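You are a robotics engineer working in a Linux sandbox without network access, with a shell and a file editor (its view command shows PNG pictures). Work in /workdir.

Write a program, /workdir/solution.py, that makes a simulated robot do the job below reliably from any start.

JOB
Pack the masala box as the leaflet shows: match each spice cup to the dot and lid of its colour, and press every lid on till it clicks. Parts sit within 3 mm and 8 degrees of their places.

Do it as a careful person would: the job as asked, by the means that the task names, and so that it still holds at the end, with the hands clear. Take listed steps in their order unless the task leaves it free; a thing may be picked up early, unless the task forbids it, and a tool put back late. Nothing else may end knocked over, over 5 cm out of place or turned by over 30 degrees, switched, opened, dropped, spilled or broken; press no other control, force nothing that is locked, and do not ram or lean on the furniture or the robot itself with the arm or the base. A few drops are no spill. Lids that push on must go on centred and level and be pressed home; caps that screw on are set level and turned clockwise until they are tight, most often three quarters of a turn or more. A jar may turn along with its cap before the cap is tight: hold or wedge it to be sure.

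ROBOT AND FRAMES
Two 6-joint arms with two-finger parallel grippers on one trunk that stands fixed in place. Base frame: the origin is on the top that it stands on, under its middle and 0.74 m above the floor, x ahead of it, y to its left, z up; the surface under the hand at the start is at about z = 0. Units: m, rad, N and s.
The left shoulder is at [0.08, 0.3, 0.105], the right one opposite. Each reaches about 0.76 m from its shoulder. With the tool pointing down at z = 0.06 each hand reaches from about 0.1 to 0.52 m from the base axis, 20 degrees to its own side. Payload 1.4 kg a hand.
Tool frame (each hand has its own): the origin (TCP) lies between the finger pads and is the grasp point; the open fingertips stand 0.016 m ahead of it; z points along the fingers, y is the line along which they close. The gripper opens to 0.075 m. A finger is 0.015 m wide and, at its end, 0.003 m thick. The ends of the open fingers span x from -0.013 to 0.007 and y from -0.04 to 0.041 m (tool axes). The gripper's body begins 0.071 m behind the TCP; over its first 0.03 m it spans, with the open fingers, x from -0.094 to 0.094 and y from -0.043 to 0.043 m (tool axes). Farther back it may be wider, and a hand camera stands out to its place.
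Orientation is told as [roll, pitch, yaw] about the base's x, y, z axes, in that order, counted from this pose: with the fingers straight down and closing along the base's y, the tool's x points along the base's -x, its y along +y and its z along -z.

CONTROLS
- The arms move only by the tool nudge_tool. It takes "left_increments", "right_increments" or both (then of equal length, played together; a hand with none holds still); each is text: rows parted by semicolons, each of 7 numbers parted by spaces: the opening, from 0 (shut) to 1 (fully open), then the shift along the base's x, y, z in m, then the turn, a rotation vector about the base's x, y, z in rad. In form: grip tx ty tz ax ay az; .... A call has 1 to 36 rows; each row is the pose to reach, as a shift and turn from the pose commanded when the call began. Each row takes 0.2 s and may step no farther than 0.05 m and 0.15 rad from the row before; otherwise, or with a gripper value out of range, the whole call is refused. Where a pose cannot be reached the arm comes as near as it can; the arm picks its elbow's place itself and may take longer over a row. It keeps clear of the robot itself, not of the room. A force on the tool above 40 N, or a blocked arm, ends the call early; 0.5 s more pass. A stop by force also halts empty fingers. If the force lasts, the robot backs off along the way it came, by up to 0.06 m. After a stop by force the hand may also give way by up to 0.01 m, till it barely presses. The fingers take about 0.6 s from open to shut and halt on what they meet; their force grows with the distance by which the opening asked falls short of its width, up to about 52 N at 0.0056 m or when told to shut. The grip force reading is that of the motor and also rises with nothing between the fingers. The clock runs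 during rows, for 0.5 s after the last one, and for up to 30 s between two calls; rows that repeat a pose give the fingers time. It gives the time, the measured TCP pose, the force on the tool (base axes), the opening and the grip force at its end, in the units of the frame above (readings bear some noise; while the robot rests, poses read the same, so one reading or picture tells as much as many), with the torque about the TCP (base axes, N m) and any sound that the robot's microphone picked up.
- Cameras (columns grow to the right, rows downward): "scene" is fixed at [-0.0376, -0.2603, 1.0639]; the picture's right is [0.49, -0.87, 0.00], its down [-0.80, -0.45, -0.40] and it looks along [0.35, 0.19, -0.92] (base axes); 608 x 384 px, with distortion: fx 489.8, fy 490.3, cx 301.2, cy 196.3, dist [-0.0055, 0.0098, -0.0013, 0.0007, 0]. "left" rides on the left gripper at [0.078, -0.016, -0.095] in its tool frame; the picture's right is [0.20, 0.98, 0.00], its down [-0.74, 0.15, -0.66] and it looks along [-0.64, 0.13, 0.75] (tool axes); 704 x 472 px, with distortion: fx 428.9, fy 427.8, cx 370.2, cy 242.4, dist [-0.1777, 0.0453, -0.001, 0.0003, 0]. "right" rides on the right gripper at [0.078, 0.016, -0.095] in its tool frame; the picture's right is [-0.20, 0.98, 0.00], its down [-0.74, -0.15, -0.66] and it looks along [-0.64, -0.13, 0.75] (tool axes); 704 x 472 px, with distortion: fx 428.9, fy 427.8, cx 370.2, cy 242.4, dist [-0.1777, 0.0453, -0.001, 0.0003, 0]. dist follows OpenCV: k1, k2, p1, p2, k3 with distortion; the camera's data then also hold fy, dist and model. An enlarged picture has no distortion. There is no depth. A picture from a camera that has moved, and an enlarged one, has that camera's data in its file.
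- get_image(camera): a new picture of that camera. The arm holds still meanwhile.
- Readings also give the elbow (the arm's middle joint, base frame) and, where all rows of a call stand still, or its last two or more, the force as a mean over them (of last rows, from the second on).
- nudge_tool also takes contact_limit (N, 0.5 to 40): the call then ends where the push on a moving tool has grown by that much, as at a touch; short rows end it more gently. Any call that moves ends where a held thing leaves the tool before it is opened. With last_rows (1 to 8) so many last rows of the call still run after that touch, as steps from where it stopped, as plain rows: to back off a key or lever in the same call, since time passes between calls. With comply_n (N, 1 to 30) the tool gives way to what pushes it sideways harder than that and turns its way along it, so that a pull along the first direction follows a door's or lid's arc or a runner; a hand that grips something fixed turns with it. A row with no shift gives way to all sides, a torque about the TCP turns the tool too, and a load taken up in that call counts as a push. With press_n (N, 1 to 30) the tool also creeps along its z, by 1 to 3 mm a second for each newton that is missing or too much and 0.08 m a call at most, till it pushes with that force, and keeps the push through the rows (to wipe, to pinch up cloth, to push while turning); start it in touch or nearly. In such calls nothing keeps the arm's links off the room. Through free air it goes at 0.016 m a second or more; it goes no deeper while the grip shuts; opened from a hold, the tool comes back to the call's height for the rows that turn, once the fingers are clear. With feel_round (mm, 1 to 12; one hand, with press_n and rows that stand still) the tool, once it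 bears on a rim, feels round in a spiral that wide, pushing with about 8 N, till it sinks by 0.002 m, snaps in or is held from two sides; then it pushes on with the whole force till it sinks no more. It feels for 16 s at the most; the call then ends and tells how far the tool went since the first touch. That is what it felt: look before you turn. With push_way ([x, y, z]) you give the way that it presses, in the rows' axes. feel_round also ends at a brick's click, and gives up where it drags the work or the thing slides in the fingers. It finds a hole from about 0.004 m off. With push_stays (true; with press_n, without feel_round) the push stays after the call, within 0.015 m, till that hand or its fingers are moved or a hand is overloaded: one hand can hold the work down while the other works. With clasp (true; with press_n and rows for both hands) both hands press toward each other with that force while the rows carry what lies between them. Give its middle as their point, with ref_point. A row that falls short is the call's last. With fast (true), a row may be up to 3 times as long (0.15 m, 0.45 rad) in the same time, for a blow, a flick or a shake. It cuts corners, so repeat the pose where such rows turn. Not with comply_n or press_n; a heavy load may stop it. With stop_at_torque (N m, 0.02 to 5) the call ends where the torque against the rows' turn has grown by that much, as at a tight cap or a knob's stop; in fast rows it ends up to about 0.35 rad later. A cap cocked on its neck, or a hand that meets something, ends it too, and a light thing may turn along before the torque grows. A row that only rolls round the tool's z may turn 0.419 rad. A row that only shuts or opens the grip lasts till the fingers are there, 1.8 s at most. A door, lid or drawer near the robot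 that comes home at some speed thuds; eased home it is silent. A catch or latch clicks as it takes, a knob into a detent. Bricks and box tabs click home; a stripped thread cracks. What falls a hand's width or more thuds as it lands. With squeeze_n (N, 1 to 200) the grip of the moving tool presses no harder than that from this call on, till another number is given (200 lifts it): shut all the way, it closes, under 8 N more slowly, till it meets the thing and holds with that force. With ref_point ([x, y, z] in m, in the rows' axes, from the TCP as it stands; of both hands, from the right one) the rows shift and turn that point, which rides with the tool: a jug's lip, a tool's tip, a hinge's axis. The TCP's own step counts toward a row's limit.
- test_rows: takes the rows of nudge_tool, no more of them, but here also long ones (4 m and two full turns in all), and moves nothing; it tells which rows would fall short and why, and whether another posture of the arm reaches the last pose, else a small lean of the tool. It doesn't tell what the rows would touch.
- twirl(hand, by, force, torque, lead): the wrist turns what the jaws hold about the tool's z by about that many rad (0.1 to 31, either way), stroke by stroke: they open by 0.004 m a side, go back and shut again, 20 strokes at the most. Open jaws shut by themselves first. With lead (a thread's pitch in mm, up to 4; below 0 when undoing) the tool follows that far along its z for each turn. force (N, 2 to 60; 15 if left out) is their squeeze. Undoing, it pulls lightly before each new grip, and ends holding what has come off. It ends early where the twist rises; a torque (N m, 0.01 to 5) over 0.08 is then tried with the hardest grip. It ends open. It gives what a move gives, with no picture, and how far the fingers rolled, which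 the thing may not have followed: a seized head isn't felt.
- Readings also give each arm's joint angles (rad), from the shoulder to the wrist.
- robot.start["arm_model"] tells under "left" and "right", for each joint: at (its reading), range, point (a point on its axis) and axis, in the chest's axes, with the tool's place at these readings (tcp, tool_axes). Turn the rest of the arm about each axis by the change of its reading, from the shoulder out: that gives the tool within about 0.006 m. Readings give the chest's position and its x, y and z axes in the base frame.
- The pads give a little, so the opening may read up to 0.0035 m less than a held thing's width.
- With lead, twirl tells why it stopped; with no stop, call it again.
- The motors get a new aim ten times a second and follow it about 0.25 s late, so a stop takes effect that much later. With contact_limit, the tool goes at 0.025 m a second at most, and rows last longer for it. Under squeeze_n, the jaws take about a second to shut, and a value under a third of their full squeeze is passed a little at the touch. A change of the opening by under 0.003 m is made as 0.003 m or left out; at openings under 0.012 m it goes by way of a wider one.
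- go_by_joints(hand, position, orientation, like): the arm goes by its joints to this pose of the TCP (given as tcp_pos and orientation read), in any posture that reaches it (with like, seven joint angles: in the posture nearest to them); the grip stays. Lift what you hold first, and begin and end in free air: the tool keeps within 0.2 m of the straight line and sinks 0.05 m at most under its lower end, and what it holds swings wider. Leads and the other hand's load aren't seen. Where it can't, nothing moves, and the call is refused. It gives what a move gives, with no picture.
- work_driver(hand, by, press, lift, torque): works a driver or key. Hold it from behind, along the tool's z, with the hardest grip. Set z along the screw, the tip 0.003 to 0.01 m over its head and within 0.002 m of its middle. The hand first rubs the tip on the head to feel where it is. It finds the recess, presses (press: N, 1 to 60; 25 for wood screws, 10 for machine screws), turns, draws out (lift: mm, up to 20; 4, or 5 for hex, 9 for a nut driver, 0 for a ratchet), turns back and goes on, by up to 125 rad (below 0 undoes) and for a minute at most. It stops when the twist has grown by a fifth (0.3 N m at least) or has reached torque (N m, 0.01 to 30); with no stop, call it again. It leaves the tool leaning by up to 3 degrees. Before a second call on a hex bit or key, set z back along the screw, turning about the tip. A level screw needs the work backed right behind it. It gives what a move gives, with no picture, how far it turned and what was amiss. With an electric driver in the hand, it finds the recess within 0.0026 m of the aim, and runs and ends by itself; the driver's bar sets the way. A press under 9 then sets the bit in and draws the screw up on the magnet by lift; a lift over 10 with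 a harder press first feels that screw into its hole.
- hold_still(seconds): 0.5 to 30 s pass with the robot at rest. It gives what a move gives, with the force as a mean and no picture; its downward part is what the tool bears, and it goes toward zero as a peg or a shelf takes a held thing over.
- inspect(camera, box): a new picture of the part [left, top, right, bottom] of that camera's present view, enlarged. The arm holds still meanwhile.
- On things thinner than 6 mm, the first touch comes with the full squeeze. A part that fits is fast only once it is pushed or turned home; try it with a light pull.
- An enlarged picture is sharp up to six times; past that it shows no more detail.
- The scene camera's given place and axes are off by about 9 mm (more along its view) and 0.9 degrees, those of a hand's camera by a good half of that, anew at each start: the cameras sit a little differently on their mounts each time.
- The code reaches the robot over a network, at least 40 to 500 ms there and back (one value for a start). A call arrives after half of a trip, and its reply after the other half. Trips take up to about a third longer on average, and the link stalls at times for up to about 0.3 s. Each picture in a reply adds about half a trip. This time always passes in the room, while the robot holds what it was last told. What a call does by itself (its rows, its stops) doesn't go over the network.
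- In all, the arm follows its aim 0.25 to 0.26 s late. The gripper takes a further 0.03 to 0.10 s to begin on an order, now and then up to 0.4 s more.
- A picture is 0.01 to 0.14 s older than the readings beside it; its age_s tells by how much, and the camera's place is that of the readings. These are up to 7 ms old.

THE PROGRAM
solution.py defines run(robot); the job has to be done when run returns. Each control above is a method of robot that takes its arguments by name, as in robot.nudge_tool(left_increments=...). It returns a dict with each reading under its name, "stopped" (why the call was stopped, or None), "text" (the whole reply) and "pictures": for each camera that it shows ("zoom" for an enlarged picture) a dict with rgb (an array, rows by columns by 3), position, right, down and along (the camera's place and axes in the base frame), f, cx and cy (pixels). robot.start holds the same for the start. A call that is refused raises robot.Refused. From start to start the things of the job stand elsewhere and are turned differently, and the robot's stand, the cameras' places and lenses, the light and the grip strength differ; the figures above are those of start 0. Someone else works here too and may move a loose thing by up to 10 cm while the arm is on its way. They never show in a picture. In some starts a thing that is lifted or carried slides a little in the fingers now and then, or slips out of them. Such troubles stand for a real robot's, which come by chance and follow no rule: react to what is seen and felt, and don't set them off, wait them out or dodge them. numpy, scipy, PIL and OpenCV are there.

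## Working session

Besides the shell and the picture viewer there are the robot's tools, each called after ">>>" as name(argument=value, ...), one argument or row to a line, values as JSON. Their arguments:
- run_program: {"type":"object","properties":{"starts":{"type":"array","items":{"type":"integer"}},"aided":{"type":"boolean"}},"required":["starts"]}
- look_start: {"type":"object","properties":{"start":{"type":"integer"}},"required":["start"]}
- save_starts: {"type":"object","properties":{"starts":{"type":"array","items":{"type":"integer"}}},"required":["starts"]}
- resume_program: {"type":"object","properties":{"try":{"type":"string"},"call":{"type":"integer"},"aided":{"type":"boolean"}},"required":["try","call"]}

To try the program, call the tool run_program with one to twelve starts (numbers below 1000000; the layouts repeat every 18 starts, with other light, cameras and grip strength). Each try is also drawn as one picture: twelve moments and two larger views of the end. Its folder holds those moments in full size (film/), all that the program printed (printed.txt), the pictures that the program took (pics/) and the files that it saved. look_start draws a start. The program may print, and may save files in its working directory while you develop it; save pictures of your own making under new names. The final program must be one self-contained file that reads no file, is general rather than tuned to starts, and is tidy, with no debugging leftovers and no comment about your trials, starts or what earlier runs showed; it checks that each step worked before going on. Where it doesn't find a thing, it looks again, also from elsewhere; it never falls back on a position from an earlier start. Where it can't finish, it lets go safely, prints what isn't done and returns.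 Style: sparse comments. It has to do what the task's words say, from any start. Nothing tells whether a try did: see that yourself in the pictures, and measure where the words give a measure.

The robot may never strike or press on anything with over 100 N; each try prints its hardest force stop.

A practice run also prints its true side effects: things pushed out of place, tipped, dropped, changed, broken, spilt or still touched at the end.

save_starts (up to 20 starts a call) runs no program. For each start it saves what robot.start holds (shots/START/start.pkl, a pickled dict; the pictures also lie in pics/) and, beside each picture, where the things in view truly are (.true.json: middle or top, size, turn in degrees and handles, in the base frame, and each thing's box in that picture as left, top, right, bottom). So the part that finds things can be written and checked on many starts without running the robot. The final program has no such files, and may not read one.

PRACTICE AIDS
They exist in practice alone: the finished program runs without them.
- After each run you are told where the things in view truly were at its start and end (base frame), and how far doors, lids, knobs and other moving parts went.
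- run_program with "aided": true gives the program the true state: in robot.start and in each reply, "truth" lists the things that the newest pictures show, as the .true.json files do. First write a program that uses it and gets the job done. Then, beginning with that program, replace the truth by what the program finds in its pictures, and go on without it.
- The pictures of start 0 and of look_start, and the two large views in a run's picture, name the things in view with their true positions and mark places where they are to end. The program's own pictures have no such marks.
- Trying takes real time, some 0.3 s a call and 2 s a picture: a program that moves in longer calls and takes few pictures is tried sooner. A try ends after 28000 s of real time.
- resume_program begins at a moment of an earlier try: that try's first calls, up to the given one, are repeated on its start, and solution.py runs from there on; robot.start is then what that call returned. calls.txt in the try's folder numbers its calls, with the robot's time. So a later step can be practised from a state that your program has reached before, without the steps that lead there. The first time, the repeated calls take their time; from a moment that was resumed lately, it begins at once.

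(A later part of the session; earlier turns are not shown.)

```bash
cd /workdir && ls src dev runs | head -100 && wc -l src/*
```

```text
dev:
a1.py
a2.py
a3.py
a4.py
a5.py
a6.py
arm1.py
arm2.py
arm3.py
arm4.py
boxes.py
build.sh
cam.py
dims.py
drops.py
dry.py
e1.py
e2.py
e3.py
e4.py
e5.py
ed.py
ev1.py
ev10.py
ev11.py
ev12.py
ev13.py
ev2.py
ev3.py
ev4.py
ev5.py
ev6.py
ev7.py
ev8.py
ev9.py
evalset.py
explib.py
fit0.py
fit1.py
kin.py
lab.py
lay.py
leans.py
leans2.py
lg.py
load.py
mk.sh
mkresume.py
plot.py
presses.py
rp.py
slides.py
slips.py
tl.py
touches.py
trace.py
x_drop.py
x_settle.py

runs:
002_start6
003_start6
004_start9
005_start8
006_start12
007_start0
007_start11
008_start10
008_start13
008_start15
008_start2
008_start3
008_start4
008_start5
008_start8
009_start15
009_start8
010_start0
011_start15
011_start2
011_start3
011_start8
012_start8
013_start0
013_start15
013_start2
013_start3
014_start0
014_start3
015_start15
016_start0
017_start20
017_start21
017_start22
017_start26
017_start29
017_start30
018_start37
018_start38
   85 src/a_geometry.py
   94 src/b_kinematics.py
  108 src/c_parts.py
  139 src/d_view.py
  273 src/e_find.py
  120 src/f_space.py
  169 src/g_world.py
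  194 src/h_arm.py
   97 src/i_plan.py
  208 src/j_scout.py
  303 src/k_job.py
 1790 total
```

```bash
cd /workdir && cat src/k_job.py
```

```text
# ---------------------------------------------------------------- the job

STEPS = [PARTS[:1], PARTS[1:7], PARTS[7:14], PARTS[14:15], PARTS[15:]]
MOST_LEAN = {'cup': 0.08, 'jar': 0.08, 'lid': 0.08, 'cover': 0.04, 'spoon': 0.13}


def levelled(T, height):
    """A pose without a lean too slight to be told, kept in place at this height."""
    lean = rot(unit(np.cross(UP, T[:3, 2])) * tilt(T))
    R = T[:3, :3] if tilt(T) > 0.06 else lean.T @ T[:3, :3]
    return pose(R, apply(T, height * UP) - height * R[:, 2])


def sits(found, name, box):
    """Whether a fit shows a part in its place. Cups and the spoon have some play there."""
    off = inv(box @ shift(*place_of(name))) @ found.T
    gap = apply(off, 0.025 * UP) - 0.025 * UP
    return found.quality > 0.3 and norm(gap[:2]) < 0.004 and abs(gap[2]) < 0.003 and tilt(off) < MOST_LEAN[name[0]]


def title(name):
    return 'the ' + ('%s %s' % name[::-1] if name[1] else 'glass lid' if name[0] == 'cover' else name[0])


class Job(Scout):
    def __init__(self, robot):
        super().__init__(robot)
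        self.tried, self.shunned = [], []
        self.origin, self.delivered = None, False

    def sight(self, name):
        """Brings a hand before a part and looks at it; returns the plan and the pose in which to grasp."""
        world, kind, grip = self.world, name[0], GRIPS[name[0]]
        for _ in range(4):
            plan = make_plan(world, self.arms, name, self.shunned)
            if plan.cost == np.inf:
                world.forget(name)
                raise Mishap('no hand reaches it')
            arm, hold = plan.arm, grasp(kind, plan.yaw, plan.lean)
            planned = world.loose[name] @ hold
            self.tried = [(arm.hand, planned)]
            self.clear(arm)
            arm.opening = OPEN
            arm.travel(planned @ LOOK, world.obstacles())
            found = world.observe(arm.snap(), 0.25, name)
            if found is None:
                raise Mishap('it is not where it was')
            world.expect(name, levelled(found.T, grip.height))
            T = world.loose[name] @ hold
            gap, room = between(planned, T), clearance(hull(arm.hand, grip.approach), T, world.obstacles(name))
            if norm(gap[3:]) < 0.012 and norm(gap[:3]) < 0.2 and room > 0.001 and arm.model.ease(T) > 0.01:
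                return plan, T
        raise Mishap('its place stays uncertain')

    def take(self, name):
        plan, T = self.sight(name)
        arm, kind, grip = plan.arm, name[0], GRIPS[name[0]]
        before, after = T @ shift(0, 0, -0.02), lifted(T, first_lift(kind))
        if not arm.reaches([before, T, after]):
            raise Mishap('the robot is in its own way')
        arm.opening = grip.approach
        arm.glide(before)
        arm.glide(T, 0.007)
        if arm.settle(T, within=0.001) > 0.003:
            raise Mishap('the hand does not get there')
        arm.grip(0.0, squeeze_n=grip.squeeze)
        if abs(arm.width - grip.width) > 0.005:
            raise Mishap('the grasp missed')
        arm.load = Load(name, inv(grasp(kind, 0, plan.lean)))
        self.origin, self.search = self.world.loose[name], None
        self.world.handled.add(name)
        self.world.forget(name)
        arm.glide(after, 0.008)
        self.see_load(arm, arm.snap())
        return plan

    def see_load(self, arm, view, others=NOTHING):
        name = arm.load.name
        found = match_held(view, shape_of(*name), arm.T, arm.T @ arm.load.T, GRIPS[name[0]].slide, others)
        if found.quality > 0.3:
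            arm.load = arm.load._replace(T=inv(arm.T) @ found.T)
        return found

    def line_up(self, arm, spot=None):
        """Hovers the load over its place, or over a spot, and returns the tool's pose that sets it there."""
        world, name = self.world, arm.load.name
        hover = GRIPS[name[0]].hover if spot is None else first_lift(name[0])
        goal, yaw, close = world.goal(name) if spot is None else spot, 0.0, False

        def aim():
            excess = arm.lean[0] - np.clip(arm.lean[0], *STANDING)
            rise = shape_of(*name).drums[0].radius * abs(np.sin(excess))
            return goal @ pose(rz(yaw) @ ry(excess), rise * UP) @ inv(arm.load.T)

        for _ in range(6):
            if close:
                arm.glide(lifted(aim(), hover), 0.01)
            else:
                (cost,), (yaw,) = (rate_place(world, arm, name, arm.lean[None]) if spot is None else
                                   rate_spot(world, arm, name, arm.lean[None], spot))
                if cost == np.inf:
                    raise Mishap('it cannot be set there as it is held')
                arm.travel(lifted(aim(), hover), world.obstacles(), land=False)
            before, view = aim(), arm.snap()
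            self.see_load(arm, view)
            if spot is None:
                box = self.see_box(view, arm.held())
                if box is None:
                    raise Mishap('the box is not where it was')
                goal = world.goal(name, box)
            elif not (close or name[0] == 'spoon' or world.still_free(view, spot, name, arm.held())):
                raise Mishap('the spot is taken')
            jump = between(before, aim())
            if close and norm(jump[3:]) < 0.003 and norm(jump[:3]) < 0.05:
                return aim()
            close = norm(jump[3:]) < 0.02 and norm(jump[:3]) < 0.1
        raise Mishap('it does not stay lined up')

    def let_go(self, arm):
        grip, arm.load = GRIPS[arm.load.name[0]], None
        arm.grip(grip.release)
        arm.glide(lifted(arm.T, 0.022), 0.008)

    def set_down(self, arm, spot):
        name = arm.load.name
        arm.lower(lifted(self.line_up(arm, spot), -0.0005), 12)
        self.world.expect(name, spot)
        self.let_go(arm)

    def put_in(self, arm, T):
        """Takes the load the last of its way to the tool's pose T; returns whether it got there."""
        name, clicks = arm.load.name, self.link.clicks
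        if name[0] in ('lid', 'cover'):
            if arm.touch(T) > 0.0035 and self.link.clicks == clicks:
                return False
            for force in (28, 30):
                arm.press(force)
                if self.link.clicks > clicks:
                    return True
            return False
        if arm.lower(lifted(T, -0.0005), 12) > 0.004:
            return False
        if name[0] != 'spoon':
            return True
        view = arm.snap()
        box = self.see_box(view, arm.held())
        return box is not None and sits(self.see_load(arm, view, solids(shape_of('box'), box)), name, box)

    def seat(self, arm):
        """Puts the load in its place, lets go and returns a picture of it."""
        name, grip = arm.load.name, GRIPS[arm.load.name[0]]
        for _ in range(3):
            T = self.line_up(arm)
            entry = lifted(T, grip.entry)
            arm.glide(entry, 0.008)
            if arm.settle(entry, arm.load.T[:3, 3], tries=4) < 0.002 and self.put_in(arm, T):
                break
            arm.glide(lifted(T, grip.hover), 0.008)
        else:
            raise Mishap('it does not go in')
        self.delivered = True
        self.world.expect(name, self.world.goal(name))
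        self.let_go(arm)
        arm.opening = OPEN
        arm.glide(arm.T @ shift(0, 0, -0.035))
        return arm.snap()

    def confirm(self, name, view):
        """Whether a part shows in its place, in this picture or else from another side."""
        world, p = self.world, self.world.goal(name)[:3, 3] + 0.02 * UP
        slide = (0.005, 0.005, 0.0003 if name[0] == 'spoon' else 0.005)
        for turn in (None, 0.0, 0.9, -0.9):
            view = view if turn is None else self.look(*self.viewpoint(p, 0.22, 0.55, turn))
            box = self.see_box(view) if view else None
            if box is not None:
                found = fit(view, shape_of(*name), box @ shift(*place_of(name)), (0.1, 0.1, 0.02), slide,
                            (6, 4, 3, 2, 1.5, 1.2), world.solids(name))
                if sits(found, name, box):
                    return True
        return False

    def put_aside(self, arm):
        """Sets the load down on a free spot or, failing that, where it was taken from."""
        name = arm.load.name
        self.see_load(arm, arm.snap())
        spots = [] if name[0] == 'spoon' else list(likely_spots(self.world, name, [arm], arm.T[:3, 3], 10))
        for spot in sorted(spots, key=lambda s: rate_spot(self.world, arm, name, arm.lean[None], s)[0][0])[:3]:
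            try:
                return self.set_down(arm, spot)
            except Mishap:
                if not (arm.load and arm.holds()):
                    raise
        return self.set_down(arm, self.origin)

    def recover(self):
        """Frees the hands: what is still held is set down, and an empty hand backs off."""
        for arm in self.out - {None}:
            if arm.load and not arm.holds():
                self.world.last_seen[arm.load.name] = np.r_[arm.T[:2, 3], BOARD]
                arm.load = None
            if arm.load is None and arm.opening == 0:
                arm.grip(min(OPEN, arm.width + 0.008))
            ups = [lifted(arm.T, h) for h in (0.04, 0.03, 0.02, 0.01)]
            if arm.T[2, 3] < 0.11:
                arm.glide(next((T for T in ups if arm.model.ease(T) > 0.02), arm.T @ LOOK), 0.008)
            if arm.load:
                self.put_aside(arm)

    def next_part(self, name):
        """What has to move for a part to be packed: a lid's cup goes first, and the two stay together once closed."""
        cup = ('cup', name[1])
        if name[1] in self.world.closed:
            return 'jar', name[1]
        return cup if name[1] and cup not in self.world.packed else name

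    def check_cup(self, lid, view):
        """A lid that had to be put aside may have upset its cup."""
        world, cup = self.world, ('cup', lid[1])
        if lid in world.handled and lid in world.loose and cup in world.packed and not self.confirm(cup, view):
            world.unpack(cup)

    def pack(self, name):
        """Brings one part to its place, over a free spot if need be; returns what stands in the way, if anything."""
        world, trouble, clicks = self.world, None, self.link.clicks
        self.shunned, self.search, self.delivered = [], None, False
        for _ in range(10):
            try:
                view = None
                if trouble:
                    self.recover()
                    view = self.find_box_again()
                    if name[0] == 'lid' and not self.delivered:
                        self.check_cup(name, view)
                part, trouble = self.next_part(name), None
                if not self.delivered:
                    if not self.find(part):
                        return 'it is nowhere to be seen'
                    plan = self.take(part)
                    if plan.spot is not None:
                        self.set_down(plan.arm, plan.spot)
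                        continue
                    view = self.seat(plan.arm)
                sitting, clicked = self.confirm(part, view), self.link.clicks > clicks
                self.delivered = clicked and part[0] == 'cover'
                if not sitting:
                    if clicked and part[0] == 'lid':
                        world.unpack(('jar', part[1]))
                    raise Mishap('it does not sit right')
                world.pack(part)
                if name in world.packed:
                    return None
            except Mishap as mishap:
                self.shunned += self.tried
                self.tried, trouble = [], str(mishap)
        return trouble or 'no hand brings it to its place'

    def persist(self, step):
        """Tries a step a few times; returns what stands in the way, if anything."""
        trouble = None
        for _ in range(3):
            try:
                self.recover()
                return step()
            except Mishap as mishap:
                trouble = str(mishap)
        return trouble

    def pack_all(self):
        for step in STEPS:
            troubles = {}
            for name in step + step:
                if name not in self.world.packed:
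                    troubles[name] = self.persist(lambda: self.pack(name))
            troubles = ['%s: %s' % (title(name), trouble) for name, trouble in troubles.items() if trouble]
            if troubles:
                return '; '.join(troubles)
        return None

    def withdraw(self):
        """Clears the hands. A load for which there is no free spot is lowered where it is until it rests."""
        trouble = self.persist(self.clear)
        for arm in self.arms:
            if arm.load:
                try:
                    arm.lower(lifted(arm.T, 0.01 - arm.T[2, 3]), 8)
                    self.let_go(arm)
                except Mishap:
                    pass
                trouble = self.persist(self.clear)
        return trouble

    def run(self):
        trouble = self.persist(self.survey) or self.pack_all()
        if trouble:
            left = [title(name) for name in PARTS if not self.world or name not in self.world.packed]
            print('Not done: %s. Stopped because of %s.' % (', '.join(left), trouble))
        trouble = self.withdraw()
        if trouble:
            print('Not done: the hands are not clear, as %s.' % trouble)


def run(robot):
    Job(robot).run()
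```

```bash
cd /workdir && cat src/a_geometry.py src/b_kinematics.py src/c_parts.py src/d_view.py
```

```text
"""Packs the masala box: seven cups, their lids, the glass lid and the spoon."""
from collections import namedtuple
from itertools import cycle, product

import cv2
import numpy as np
from scipy.optimize import least_squares
from scipy.spatial.transform import Rotation

UP = np.array([0.0, 0.0, 1.0])
DOWN = np.diag([-1.0, 1.0, -1.0])


# ---------------------------------------------------------------- geometry

def rx(a):
    c, s = np.cos(a), np.sin(a)
    return np.array([[1, 0, 0], [0, c, -s], [0, s, c]])


def ry(a):
    c, s = np.cos(a), np.sin(a)
    return np.array([[c, 0, s], [0, 1, 0], [-s, 0, c]])


def rz(a):
    c, s = np.cos(a), np.sin(a)
    return np.array([[c, -s, 0], [s, c, 0], [0, 0, 1]])


def rot(v):
    return cv2.Rodrigues(np.array(v, float))[0]


def rotvec(R):
    return Rotation.from_matrix(R).as_rotvec()


def pose(R, p):
    T = np.eye(4)
    T[:3, :3], T[:3, 3] = R, p
    return T


def shift(*p):
    return pose(np.eye(3), p)


def lifted(T, height):
    return shift(0, 0, height) @ T


def inv(T):
    return pose(T[:3, :3].T, -T[:3, :3].T @ T[:3, 3])


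def apply(T, pts):
    return np.asarray(pts) @ T[:3, :3].T + T[:3, 3]


def moved(T, x):
    """T turned about its own origin by x[:3] and shifted by x[3:], in base axes."""
    return pose(rot(x[:3]) @ T[:3, :3], T[:3, 3] + x[3:])


def between(A, B):
    return np.r_[rotvec(B[:3, :3] @ A[:3, :3].T), B[:3, 3] - A[:3, 3]]


def norm(v):
    return np.linalg.norm(v, axis=-1)


def unit(v):
    return np.asarray(v, float) / np.maximum(norm(v), 1e-12)[..., None]


def tilt(T):
    return float(np.arccos(np.clip(T[2, 2], -1, 1)))


def grid(*axes):
    return np.stack(np.meshgrid(*axes, indexing='ij'), -1).reshape(-1, len(axes))


# ---------------------------------------------------------------- arm and gripper

SIDE = {'left': 1.0, 'right': -1.0}
Q_LOW = np.array([-2.583, -1.535, 0.035, -1.535, 0.035, -2.059])
Q_HIGH = np.array([3.019, 2.059, 3.054, 1.535, 3.106, 2.059])
UPPER, FORE, FORE_BEND = 0.264, float(np.hypot(0.245, 0.06)), float(np.arctan2(0.06, 0.245))
WRIST, HAND = 0.074, np.array([-0.044, 0.0, -0.1663])
OPEN = 0.075
MOUNT = {'left': pose(rot([-0.5992, -0.4877, 1.3036]), [0.078, -0.016, -0.095]),
         'right': pose(rot([-0.5148, -0.6326, 1.69]), [0.078, 0.016, -0.095])}
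PAD = np.array([0, 0, 0.01])
FINGER_FRONT = 0.007
# Rows of a finger's wedge: tool z, x of its back edge, thickness.
FINGER = np.array([[0.016, -0.0038, 0.0026], [0.008, -0.0122, 0.004], [0.0, -0.0198, 0.0055],
                   [-0.012, -0.0292, 0.0079], [-0.022, -0.0372, 0.0121], [-0.032, -0.052, 0.0164],
                   [-0.048, -0.096, 0.027], [-0.071, -0.096, 0.027]])


def tool_axes(yaw, pitch):
    """Fingers down, leaning outward by pitch toward the heading yaw."""
    return rz(yaw) @ ry(-pitch) @ DOWN


def heading(hand, p):
    return float(np.arctan2(p[1] - 0.3 * SIDE[hand], p[0] - 0.06))


def fk(hand, q):
    s = SIDE[hand]
    R0 = rz(-s * q[0])
    R1 = R0 @ ry(q[1])
    R2 = R1 @ ry(q[2] - np.pi / 2)
    R3 = R2 @ ry(q[3] - np.pi / 2)
    R5 = R3 @ rx(s * (q[4] - np.pi / 2)) @ rz(s * q[5])
    wrist = R0 @ [0.02, 0, 0] + R1 @ [0, 0, UPPER] + R2 @ [0.245, 0, 0.06] + R3 @ [0, 0, -WRIST]
    return pose(R5 @ DOWN, wrist + R5 @ HAND + [0.06, 0.3 * s, 0.105])


def ik(hand, T):
    """Joint angles for one pose or a stack of poses; NaN where out of reach."""
    s = SIDE[hand]
    R = T[..., :3, :3] @ DOWN
    w = T[..., :3, 3] - R @ HAND - [0.06, 0.3 * s, 0.105]
    yaw = np.arctan2(w[..., 1], w[..., 0])
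    cos, sin = np.cos(yaw)[..., None], np.sin(yaw)[..., None]
    ahead, across = cos * R[..., 0, :] + sin * R[..., 1, :], cos * R[..., 1, :] - sin * R[..., 0, :]
    roll = np.arcsin(np.clip(-across[..., 2], -1, 1))
    pitch = np.arctan2(ahead[..., 2], R[..., 2, 2])
    r, h = norm(w[..., :2]) - 0.02 + WRIST * np.sin(pitch), w[..., 2] + WRIST * np.cos(pitch)
    d = np.hypot(r, h)
    with np.errstate(invalid='ignore'):
        q1 = np.arctan2(r, h) - np.arccos((d * d + UPPER ** 2 - FORE ** 2) / (2 * d * UPPER))
        q2 = np.arccos((d * d - UPPER ** 2 - FORE ** 2) / (2 * UPPER * FORE)) + FORE_BEND
    spin = np.arctan2(across[..., 0], across[..., 1])
    return np.stack([-s * yaw, q1, q2, pitch - q1 - q2 + np.pi, np.pi / 2 + s * roll, s * spin], -1)


def read_pose(reply, hand):
    return pose(Rotation.from_euler('xyz', reply[hand + '_orientation']).as_matrix() @ DOWN, reply[hand + '_tcp_pos'])


class Model:
    """Where a hand truly is for its readings: joint offsets, sag under gravity and the lean of the arm's foot."""
    MEAN = np.array([0, 6, 6, 0, 0, 0, 0, -16, 0, 4, 0, 0, 0, 0, 0, 0, 0, -2.4, 16]) / 1000
    SPREAD = np.array([8, 3, 4, 40, 30, 30, 3.5, 3, 1, 9, 2, 1.5, 1, 1, 1, 0.3, 0.5, 0.5, 18]) / 1000

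    def __init__(self, hand, x=MEAN):
        self.hand, self.x = hand, x
        foot = shift(0.06, 0.3 * SIDE[hand], 0)
        self.foot = moved(foot, x[6:12]) @ inv(foot)
        self.wrist = pose(rot(x[12:15]), x[15:18])

    def slack(self, q):
        fore = q[..., 1] + q[..., 2] - np.pi / 2
        hand = -0.15 * np.sin(fore + q[..., 3] - np.pi / 2)
        elbow = 0.245 * np.cos(fore) + 0.06 * np.sin(fore) + 0.7 * hand
        shoulder = 1.3 * UPPER * np.sin(q[..., 1]) + elbow
        return self.x[:6] + np.stack([0 * hand, 0.012 * shoulder, self.x[18] * elbow, 0.087 * hand,
                                      0.0127 * np.cos(q[..., 4]), 0 * hand], -1)

    def tool(self, q):
        return self.foot @ fk(self.hand, q + self.slack(q)) @ self.wrist

    def joints(self, T):
        q = ik(self.hand, inv(self.foot) @ T @ inv(self.wrist))
        return q - self.slack(q - self.slack(q))

    def ease(self, T):
        """How far (rad) the joints stay from their limits and the elbow from being stretched."""
        q = self.joints(T)
        room = np.minimum(np.minimum(q - Q_LOW, Q_HIGH - q).min(-1), (q[..., 2] - FORE_BEND - 0.3) / 2)
        return np.nan_to_num(room, nan=-1.0)


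# ---------------------------------------------------------------- the parts

COLOURS = ['yellow', 'red', 'green', 'white', 'black', 'blue', 'orange']
SEATS = {c: 0.063 * np.array([np.cos(a), np.sin(a), 0]) + [0, 0, 0.004]
         for c, a in zip(COLOURS[1:], np.radians([-90, -30, 30, 90, 150, 210]))}
SEATS['yellow'] = np.array([0, 0, 0.004])
PAINTS = COLOURS + ['teak']
HOLDER = np.array([0, -0.121, 0.028])
LID_ON_CUP = np.array([0, 0, 0.029])
BOARD, TALLEST = 0.012, 0.106
BOARD_MIDDLE, BOARD_HALF = np.array([-0.05, 0.0]), np.array([0.16, 0.4])

# All measures are from a part's foot. A Drum is an upright cylinder. A Ring is an edge that shows in pictures: the
# 'far' or 'near' half or 'all' of a level circle, a 'hole', the 'flanks' of a cylinder, or an upright 'oval'.
# A circle's height is the radius to which that edge is rounded; its side is 1 or -1 if it shows only from above or below.
Drum = namedtuple('Drum', 'radius bottom top hollow centre opaque', defaults=(False, (0.0, 0.0), True))
Ring = namedtuple('Ring', 'form radius z colour trust height centre side', defaults=(None, 1.0, 0.0, (0.0, 0.0), 0))
Shape = namedtuple('Shape', 'drums rings')


def shape_of(kind, colour=None):
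    """A jar is a cup with its lid on, the cover is the glass lid, and the stub is what the spoon first stands in."""
    if kind == 'jar':
        return joined(shape_of('cup', colour), shape_of('lid', colour), LID_ON_CUP)
    if kind == 'cup':
        return Shape([Drum(0.026, 0, 0.036, True)],
                     [Ring('far', 0.02575, 0.036, colour, side=1), Ring('near', 0.025, 0.036, side=1),
                      Ring('near', 0.022, 0.004, colour, 0.3, 0.004, side=1), Ring('far', 0.0245, 0.021, None, 0.05, side=1),
                      Ring('flanks', 0.026, 0.004, colour, 1.0, 0.031), Ring('near', 0.026, 0.036, colour, side=-1),
                      Ring('far', 0.024, 0, colour, side=-1), Ring('near', 0.024, 0, side=-1)])
    if kind == 'lid':
        return Shape([Drum(0.029, 0, 0.0092), Drum(0.007, 0.0092, 0.026)],
                     [Ring('far', 0.0291, 0.0092, colour), Ring('near', 0.0292, 0.0092),
                      Ring('near', 0.0289, -0.0005, colour, 0.5), Ring('flanks', 0.029, 0, colour, 1.0, 0.009),
                      Ring('all', 0.0062, 0.026, None, 0.2), Ring('near', 0.0066, 0.0093, None, 0.3),
                      Ring('flanks', 0.007, 0.01, None, 0.5, 0.015)])
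    if kind == 'cover':
        return Shape([Drum(0.103, 0, 0.011, True), Drum(0.0995, 0.011, 0.0335, True), Drum(0.0135, 0.0335, 0.0595),
                      Drum(0.0865, 0.031, 0.034, True), Drum(0.0995, 0.031, 0.0335, opaque=False)],
                     [Ring('hole', 0.0856, 0.0341, 'white'), Ring('near', 0.0995, 0.0293, None, 0.2),
                      Ring('far', 0.0972, 0.0342, 'white', 0.5), Ring('near', 0.10275, 0.0105, None, 0.3),
                      Ring('flanks', 0.0135, 0.037, 'black', 2.0, 0.02), Ring('far', 0.012, 0.0593, 'black', 2.0)])
    if kind == 'spoon':
        return Shape([Drum(0.0038, 0, 0.0663), Drum(0.0125, 0.062, 0.094, opaque=False)],
                     [Ring('flanks', 0.0039, 0.003, 'teak', 1.0, 0.058), Ring('near', 0.0032, 0, 'teak', 2.0),
                      Ring('near', 0.0038, 0.0663, None, 2.0),
                      Ring('oval', 0.0128, 0.0778, 'teak', 1.0, 0.0162, (-0.0011, 0.0))])
    if kind == 'stub':
        return Shape([Drum(0.0137, 0, 0.023)],
                     [Ring('far', 0.0137, 0.023, 'teak'), Ring('near', 0.0137, 0.023), Ring('near', 0.0137, 0, 'teak'),
                      Ring('near', 0.0057, 0.023, None, 2.0), Ring('flanks', 0.0137, 0, 'teak', 1.0, 0.023)])
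    if kind == 'holder':
        return Shape([Drum(0.008, 0, HOLDER[2])],
                     [Ring('all', 0.008, HOLDER[2], None, 3.0), Ring('hole', 0.0056, HOLDER[2], None, 3.0)])
    return joined(Shape([Drum(0.1, 0, 0.04, True)],
                        [Ring('far', 0.0995, 0.04, None, 0.5), Ring('near', 0.0985, 0.0396, None, 0.2)]),
                  shape_of('holder'), HOLDER * [1, 1, 0])


def joined(shape, other, p=(0, 0, 0)):
    """A shape with another one added at p."""
    drums = [d._replace(bottom=d.bottom + p[2], top=d.top + p[2], centre=np.add(d.centre, p[:2])) for d in other.drums]
    rings = [r._replace(z=r.z + p[2], centre=np.add(r.centre, p[:2])) for r in other.rings]
    return Shape(shape.drums + drums, shape.rings + rings)


def box_shape(packed=()):
    """The box with the parts that are in it."""
    shape = shape_of('box')
    for colour, seat in SEATS.items():
        if ('cup', colour) not in packed:
            shape = joined(shape, Shape([], [Ring('all', 0.0199, 0, colour)]), seat)
    for name in sorted(packed, key=str):
        if name[0] != 'spoon':
            shape = joined(shape, shape_of(*name), place_of(name))
    return shape


def place_of(name):
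    """Where a part's foot belongs, in the box's axes."""
    kind, colour = name
    if colour:
        return SEATS[colour] + LID_ON_CUP * (kind == 'lid')
    return np.array([0, 0, 0.031]) if kind == 'cover' else HOLDER * [1, 1, 0] + SEATS['yellow']


def solids(shape, T):
    """Rows of origin, axis, radius, bottom, top, hollow, opaque."""
    return np.array([[*apply(T, [*d.centre, 0]), *T[:3, 2], d.radius, d.bottom, d.top, d.hollow, d.opaque]
                     for d in shape.drums])


def hidden(pts, eye, S, grow):
    """Which points the solids hide from the eye."""
    S = S[S[:, 10] > 0]
    rel, d = pts[:, None] - S[:, :3], eye - pts
    pz, dz = (rel * S[:, 3:6]).sum(-1), d @ S[:, 3:6].T + 1e-12
    a = np.maximum((d * d).sum(-1)[:, None] - dz ** 2, 1e-12)
    b = (rel * d[:, None]).sum(-1) - pz * dz
    disc = b * b - a * ((rel * rel).sum(-1) - pz ** 2 - (S[:, 6] + grow) ** 2)
    root = np.sqrt(np.maximum(disc, 0))
    t0, t1 = (-b - root) / a, (-b + root) / a
    u0, u1 = (S[:, 7] - grow - pz) / dz, (S[:, 8] + grow - pz) / dz
    lo, hi = np.maximum(np.minimum(u0, u1), 0), np.minimum(np.maximum(u0, u1), 1)
    wall = ((t0 > lo) & (t0 < hi)) | ((t1 > lo) & (t1 < hi))
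    return ((disc > 0) & np.where(S[:, 9] > 0, wall, np.maximum(t0, lo) < np.minimum(t1, hi))).any(1)


# ---------------------------------------------------------------- pictures

def sample(img, px):
    px = np.asarray(px, np.float32)
    flat = px.reshape(-1, 2)
    rows = np.resize(flat, (-(-len(flat) // 256), 256, 2))
    out = cv2.remap(img, rows, None, cv2.INTER_LINEAR, borderMode=cv2.BORDER_REPLICATE)
    return out.reshape(-1, *img.shape[2:])[:len(flat)].reshape(*px.shape[:-1], *img.shape[2:])


def tones(rgb):
    """Log brightness and two log colour ratios."""
    g = np.log(cv2.GaussianBlur(rgb.astype(np.float32), (0, 0), 0.7) + 20)
    return np.dstack([g.mean(2), 1.3 * (g[..., 0] - g[..., 1]), 1.3 * (g[..., 1] - g[..., 2])])


class View:
    def __init__(self, picture):
        self.rgb = np.ascontiguousarray(picture['rgb'])
        u, _, vt = np.linalg.svd(np.array([picture['right'], picture['down'], picture['along']], float).T)
        self.T = pose(u @ vt, picture['position'])
        self.f = np.array([picture['f'], picture.get('fy', picture['f'])], float)
        self.c = np.array([picture['cx'], picture['cy']], float)
        self.dist = np.zeros(5) if picture.get('dist') is None else np.array(picture['dist'], float)
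        self.size = np.array(self.rgb.shape[1::-1])
        self.tones = tones(self.rgb)
        self.light = cv2.GaussianBlur((self.rgb.astype(np.float32) / 255) ** 2, (0, 0), 0.5)
        self.hand_mask = np.zeros(self.rgb.shape[:2], np.float32)
        self.mount = self.photo = self.odds = None

    @property
    def eye(self):
        return self.T[:3, 3]

    def pixels(self, pts):
        z = np.maximum(pts[..., 2], 1e-3)
        x, y = pts[..., 0] / z, pts[..., 1] / z
        k1, k2, p1, p2, k3 = self.dist
        r2 = np.minimum(x * x + y * y, 2.0)
        g = 1 + r2 * (k1 + r2 * (k2 + r2 * k3))
        u = x * g + 2 * p1 * x * y + p2 * (r2 + 2 * x * x)
        v = y * g + 2 * p2 * x * y + p1 * (r2 + 2 * y * y)
        return np.clip(np.stack([u, v], -1) * self.f + self.c, -5000, 5000)

    def project(self, pts):
        return self.pixels(apply(inv(self.T), pts))

    def level(self, p, z):
        """The point at height z that shows where p does."""
        return self.eye + (p - self.eye) * (z - self.eye[2]) / (p[2] - self.eye[2])

    def mask_fingers(self, mount, width):
        self.mount, mask = mount, np.zeros_like(self.hand_mask)
        for s in (1, -1):
            ring = np.array([[[x, s * (width / 2 + t), z] for x in (FINGER_FRONT, back) for t in (0, thick)]
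                             for z, back, thick in FINGER])
            for piece in np.concatenate([ring[:-1], ring[1:]], 1):
                px = self.pixels(apply(inv(mount), piece)).round().astype(np.int32)
                cv2.fillConvexPoly(mask, cv2.convexHull(px), 1.0)
        self.hand_mask = cv2.dilate(mask, np.ones((7, 7)))
        self.hand_mask[int(self.pixels(apply(inv(mount), [FINGER_FRONT, 0, -0.058]))[1]):] = 1

    def sees(self, pts):
        px = self.project(pts)
        ok = (px > 4).all(-1) & (px < self.size - 5).all(-1)
        if self.mount is not None:
            before = apply(self.mount @ inv(self.T), pts)[..., 0] > FINGER_FRONT + 0.001
            ok &= before | (sample(self.hand_mask, px) < 0.5)
        return ok


def profiles(img, px, normal, s, breadth=1.5):
    line = px[:, None] + normal[:, None] * s[:, None]
    side = breadth * normal[:, None, ::-1] * [1, -1]
    return sample(img, np.stack([line - side, line, line + side])).mean(0)


def find_edges(view, px, normal, sigma, colour=None, soft=0.12):
    """Distance along each normal to the likeliest edge, and its weight; colour (index or -1) lies inside."""
    step = 0.5 if sigma < 2 else 1.0
    reach, k = np.ceil(2.5 * sigma) + 3, int(round(1 / step))
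    s = np.arange(-reach, reach + 0.01, step)
    tone = profiles(view.tones, px, normal, s, 2.5)
    e = norm(tone[:, 2 * k:] - tone[:, :-2 * k])
    s, peak = s[k + 1:-k - 1], e[:, 1:-1]
    gain = peak / (peak + soft) * (peak >= e[:, :-2]) * (peak > e[:, 2:])
    for index in set(() if colour is None else colour) - {-1}:
        m = colour == index
        inner, outer = (profiles(view.odds[index], px[m], normal[m], s + d) for d in (-2.5, 2.5))
        gain[m] *= 0.15 + 0.85 * np.sqrt(inner) * (1 - 0.6 * outer)
    best = np.argmax(gain * np.exp(-0.5 * (s / sigma) ** 2), 1)
    gap, weight = s[best], gain[np.arange(len(px)), best]
    # Blur acts on linear light, so only there does an edge lie where it is steepest.
    s = np.arange(-3, 3.01, 0.5)
    middle = s[1:] - 0.25
    window = np.exp(-0.5 * (middle / 1.3) ** 2)
    for _ in range(3 if sigma < 2 else 1):
        slope = np.diff(profiles(view.light, px + normal * gap[:, None], normal, s), axis=1)
        way = (slope * window[:, None]).sum(1, keepdims=True)
        mass = np.maximum((slope * way).sum(-1), 0) * window
        gap = gap + np.clip(1.5 * (mass @ middle) / (mass.sum(1) + 1e-15), -0.5, 0.5)
    return gap, weight


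def edge_map(view, blur):
    g = norm(np.dstack([cv2.Sobel(view.tones, -1, 1, 0), cv2.Sobel(view.tones, -1, 0, 1)])) / 4
    return cv2.GaussianBlur(g / (g + 0.2), (0, 0), blur)


def find_mount(hand, views):
    """The camera's place on the hand, from the outline of the open fingers."""
    front = [(FINGER_FRONT, t, z) for z, t in [(-0.032, 0.0162), (-0.022, 0.0119), (-0.012, 0.0077), (-0.006, 0.0063),
                                               (0.0, 0.0053), (0.008, 0.0038), (0.0155, 0.0025), (0.016, -0.0002)]]
    back = [(x, 0.0326 * (0.016 - z) - 0.0002, z) for z, x in [(0.016, -0.0038), (0.013, -0.007), (0.006, -0.0143),
                                                               (0.0, -0.0198), (-0.012, -0.0292), (-0.022, -0.0372)]]
    line = np.array(front + back) + [0, OPEN / 2, 0]
    start, run = (np.vstack([a, a * [1, -1, 1]]) for a in (line[:-1], np.diff(line, axis=0)))
    pts = np.vstack([start + u * run for u in (0.1, 0.3, 0.5, 0.7, 0.9)])
    along = np.tile(unit(run), (5, 1))

    def image(x, p):
        return views[0].pixels(apply(inv(moved(MOUNT[hand], x)), p))

    offsets = grid(*[np.arange(-0.015, 0.0151, 0.001)] * 3)
    edges = sum(edge_map(v, 1.5) for v in views)
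    x = np.r_[0, 0, 0, offsets[sample(edges, image(np.zeros(6), pts[::3] - offsets[:, None])).mean(1).argmax()]]
    for sigma in (4, 3, 2, 1.5, 1.5):
        px = image(x, pts)
        normal = unit((image(x, pts + 1e-4 * along) - px)[:, ::-1] * [1, -1])
        found = np.array([find_edges(v, px, normal, sigma, soft=0.5) for v in views])

        def misfit(y):
            gap = (((image(y, pts) - px) * normal).sum(1) - found[:, 0]) * found[:, 1]
            return np.r_[gap.ravel(), 50 * y[:3]]

        x = least_squares(misfit, x, loss='cauchy', f_scale=sigma / 6, x_scale=0.001).x
    return moved(MOUNT[hand], x)
```

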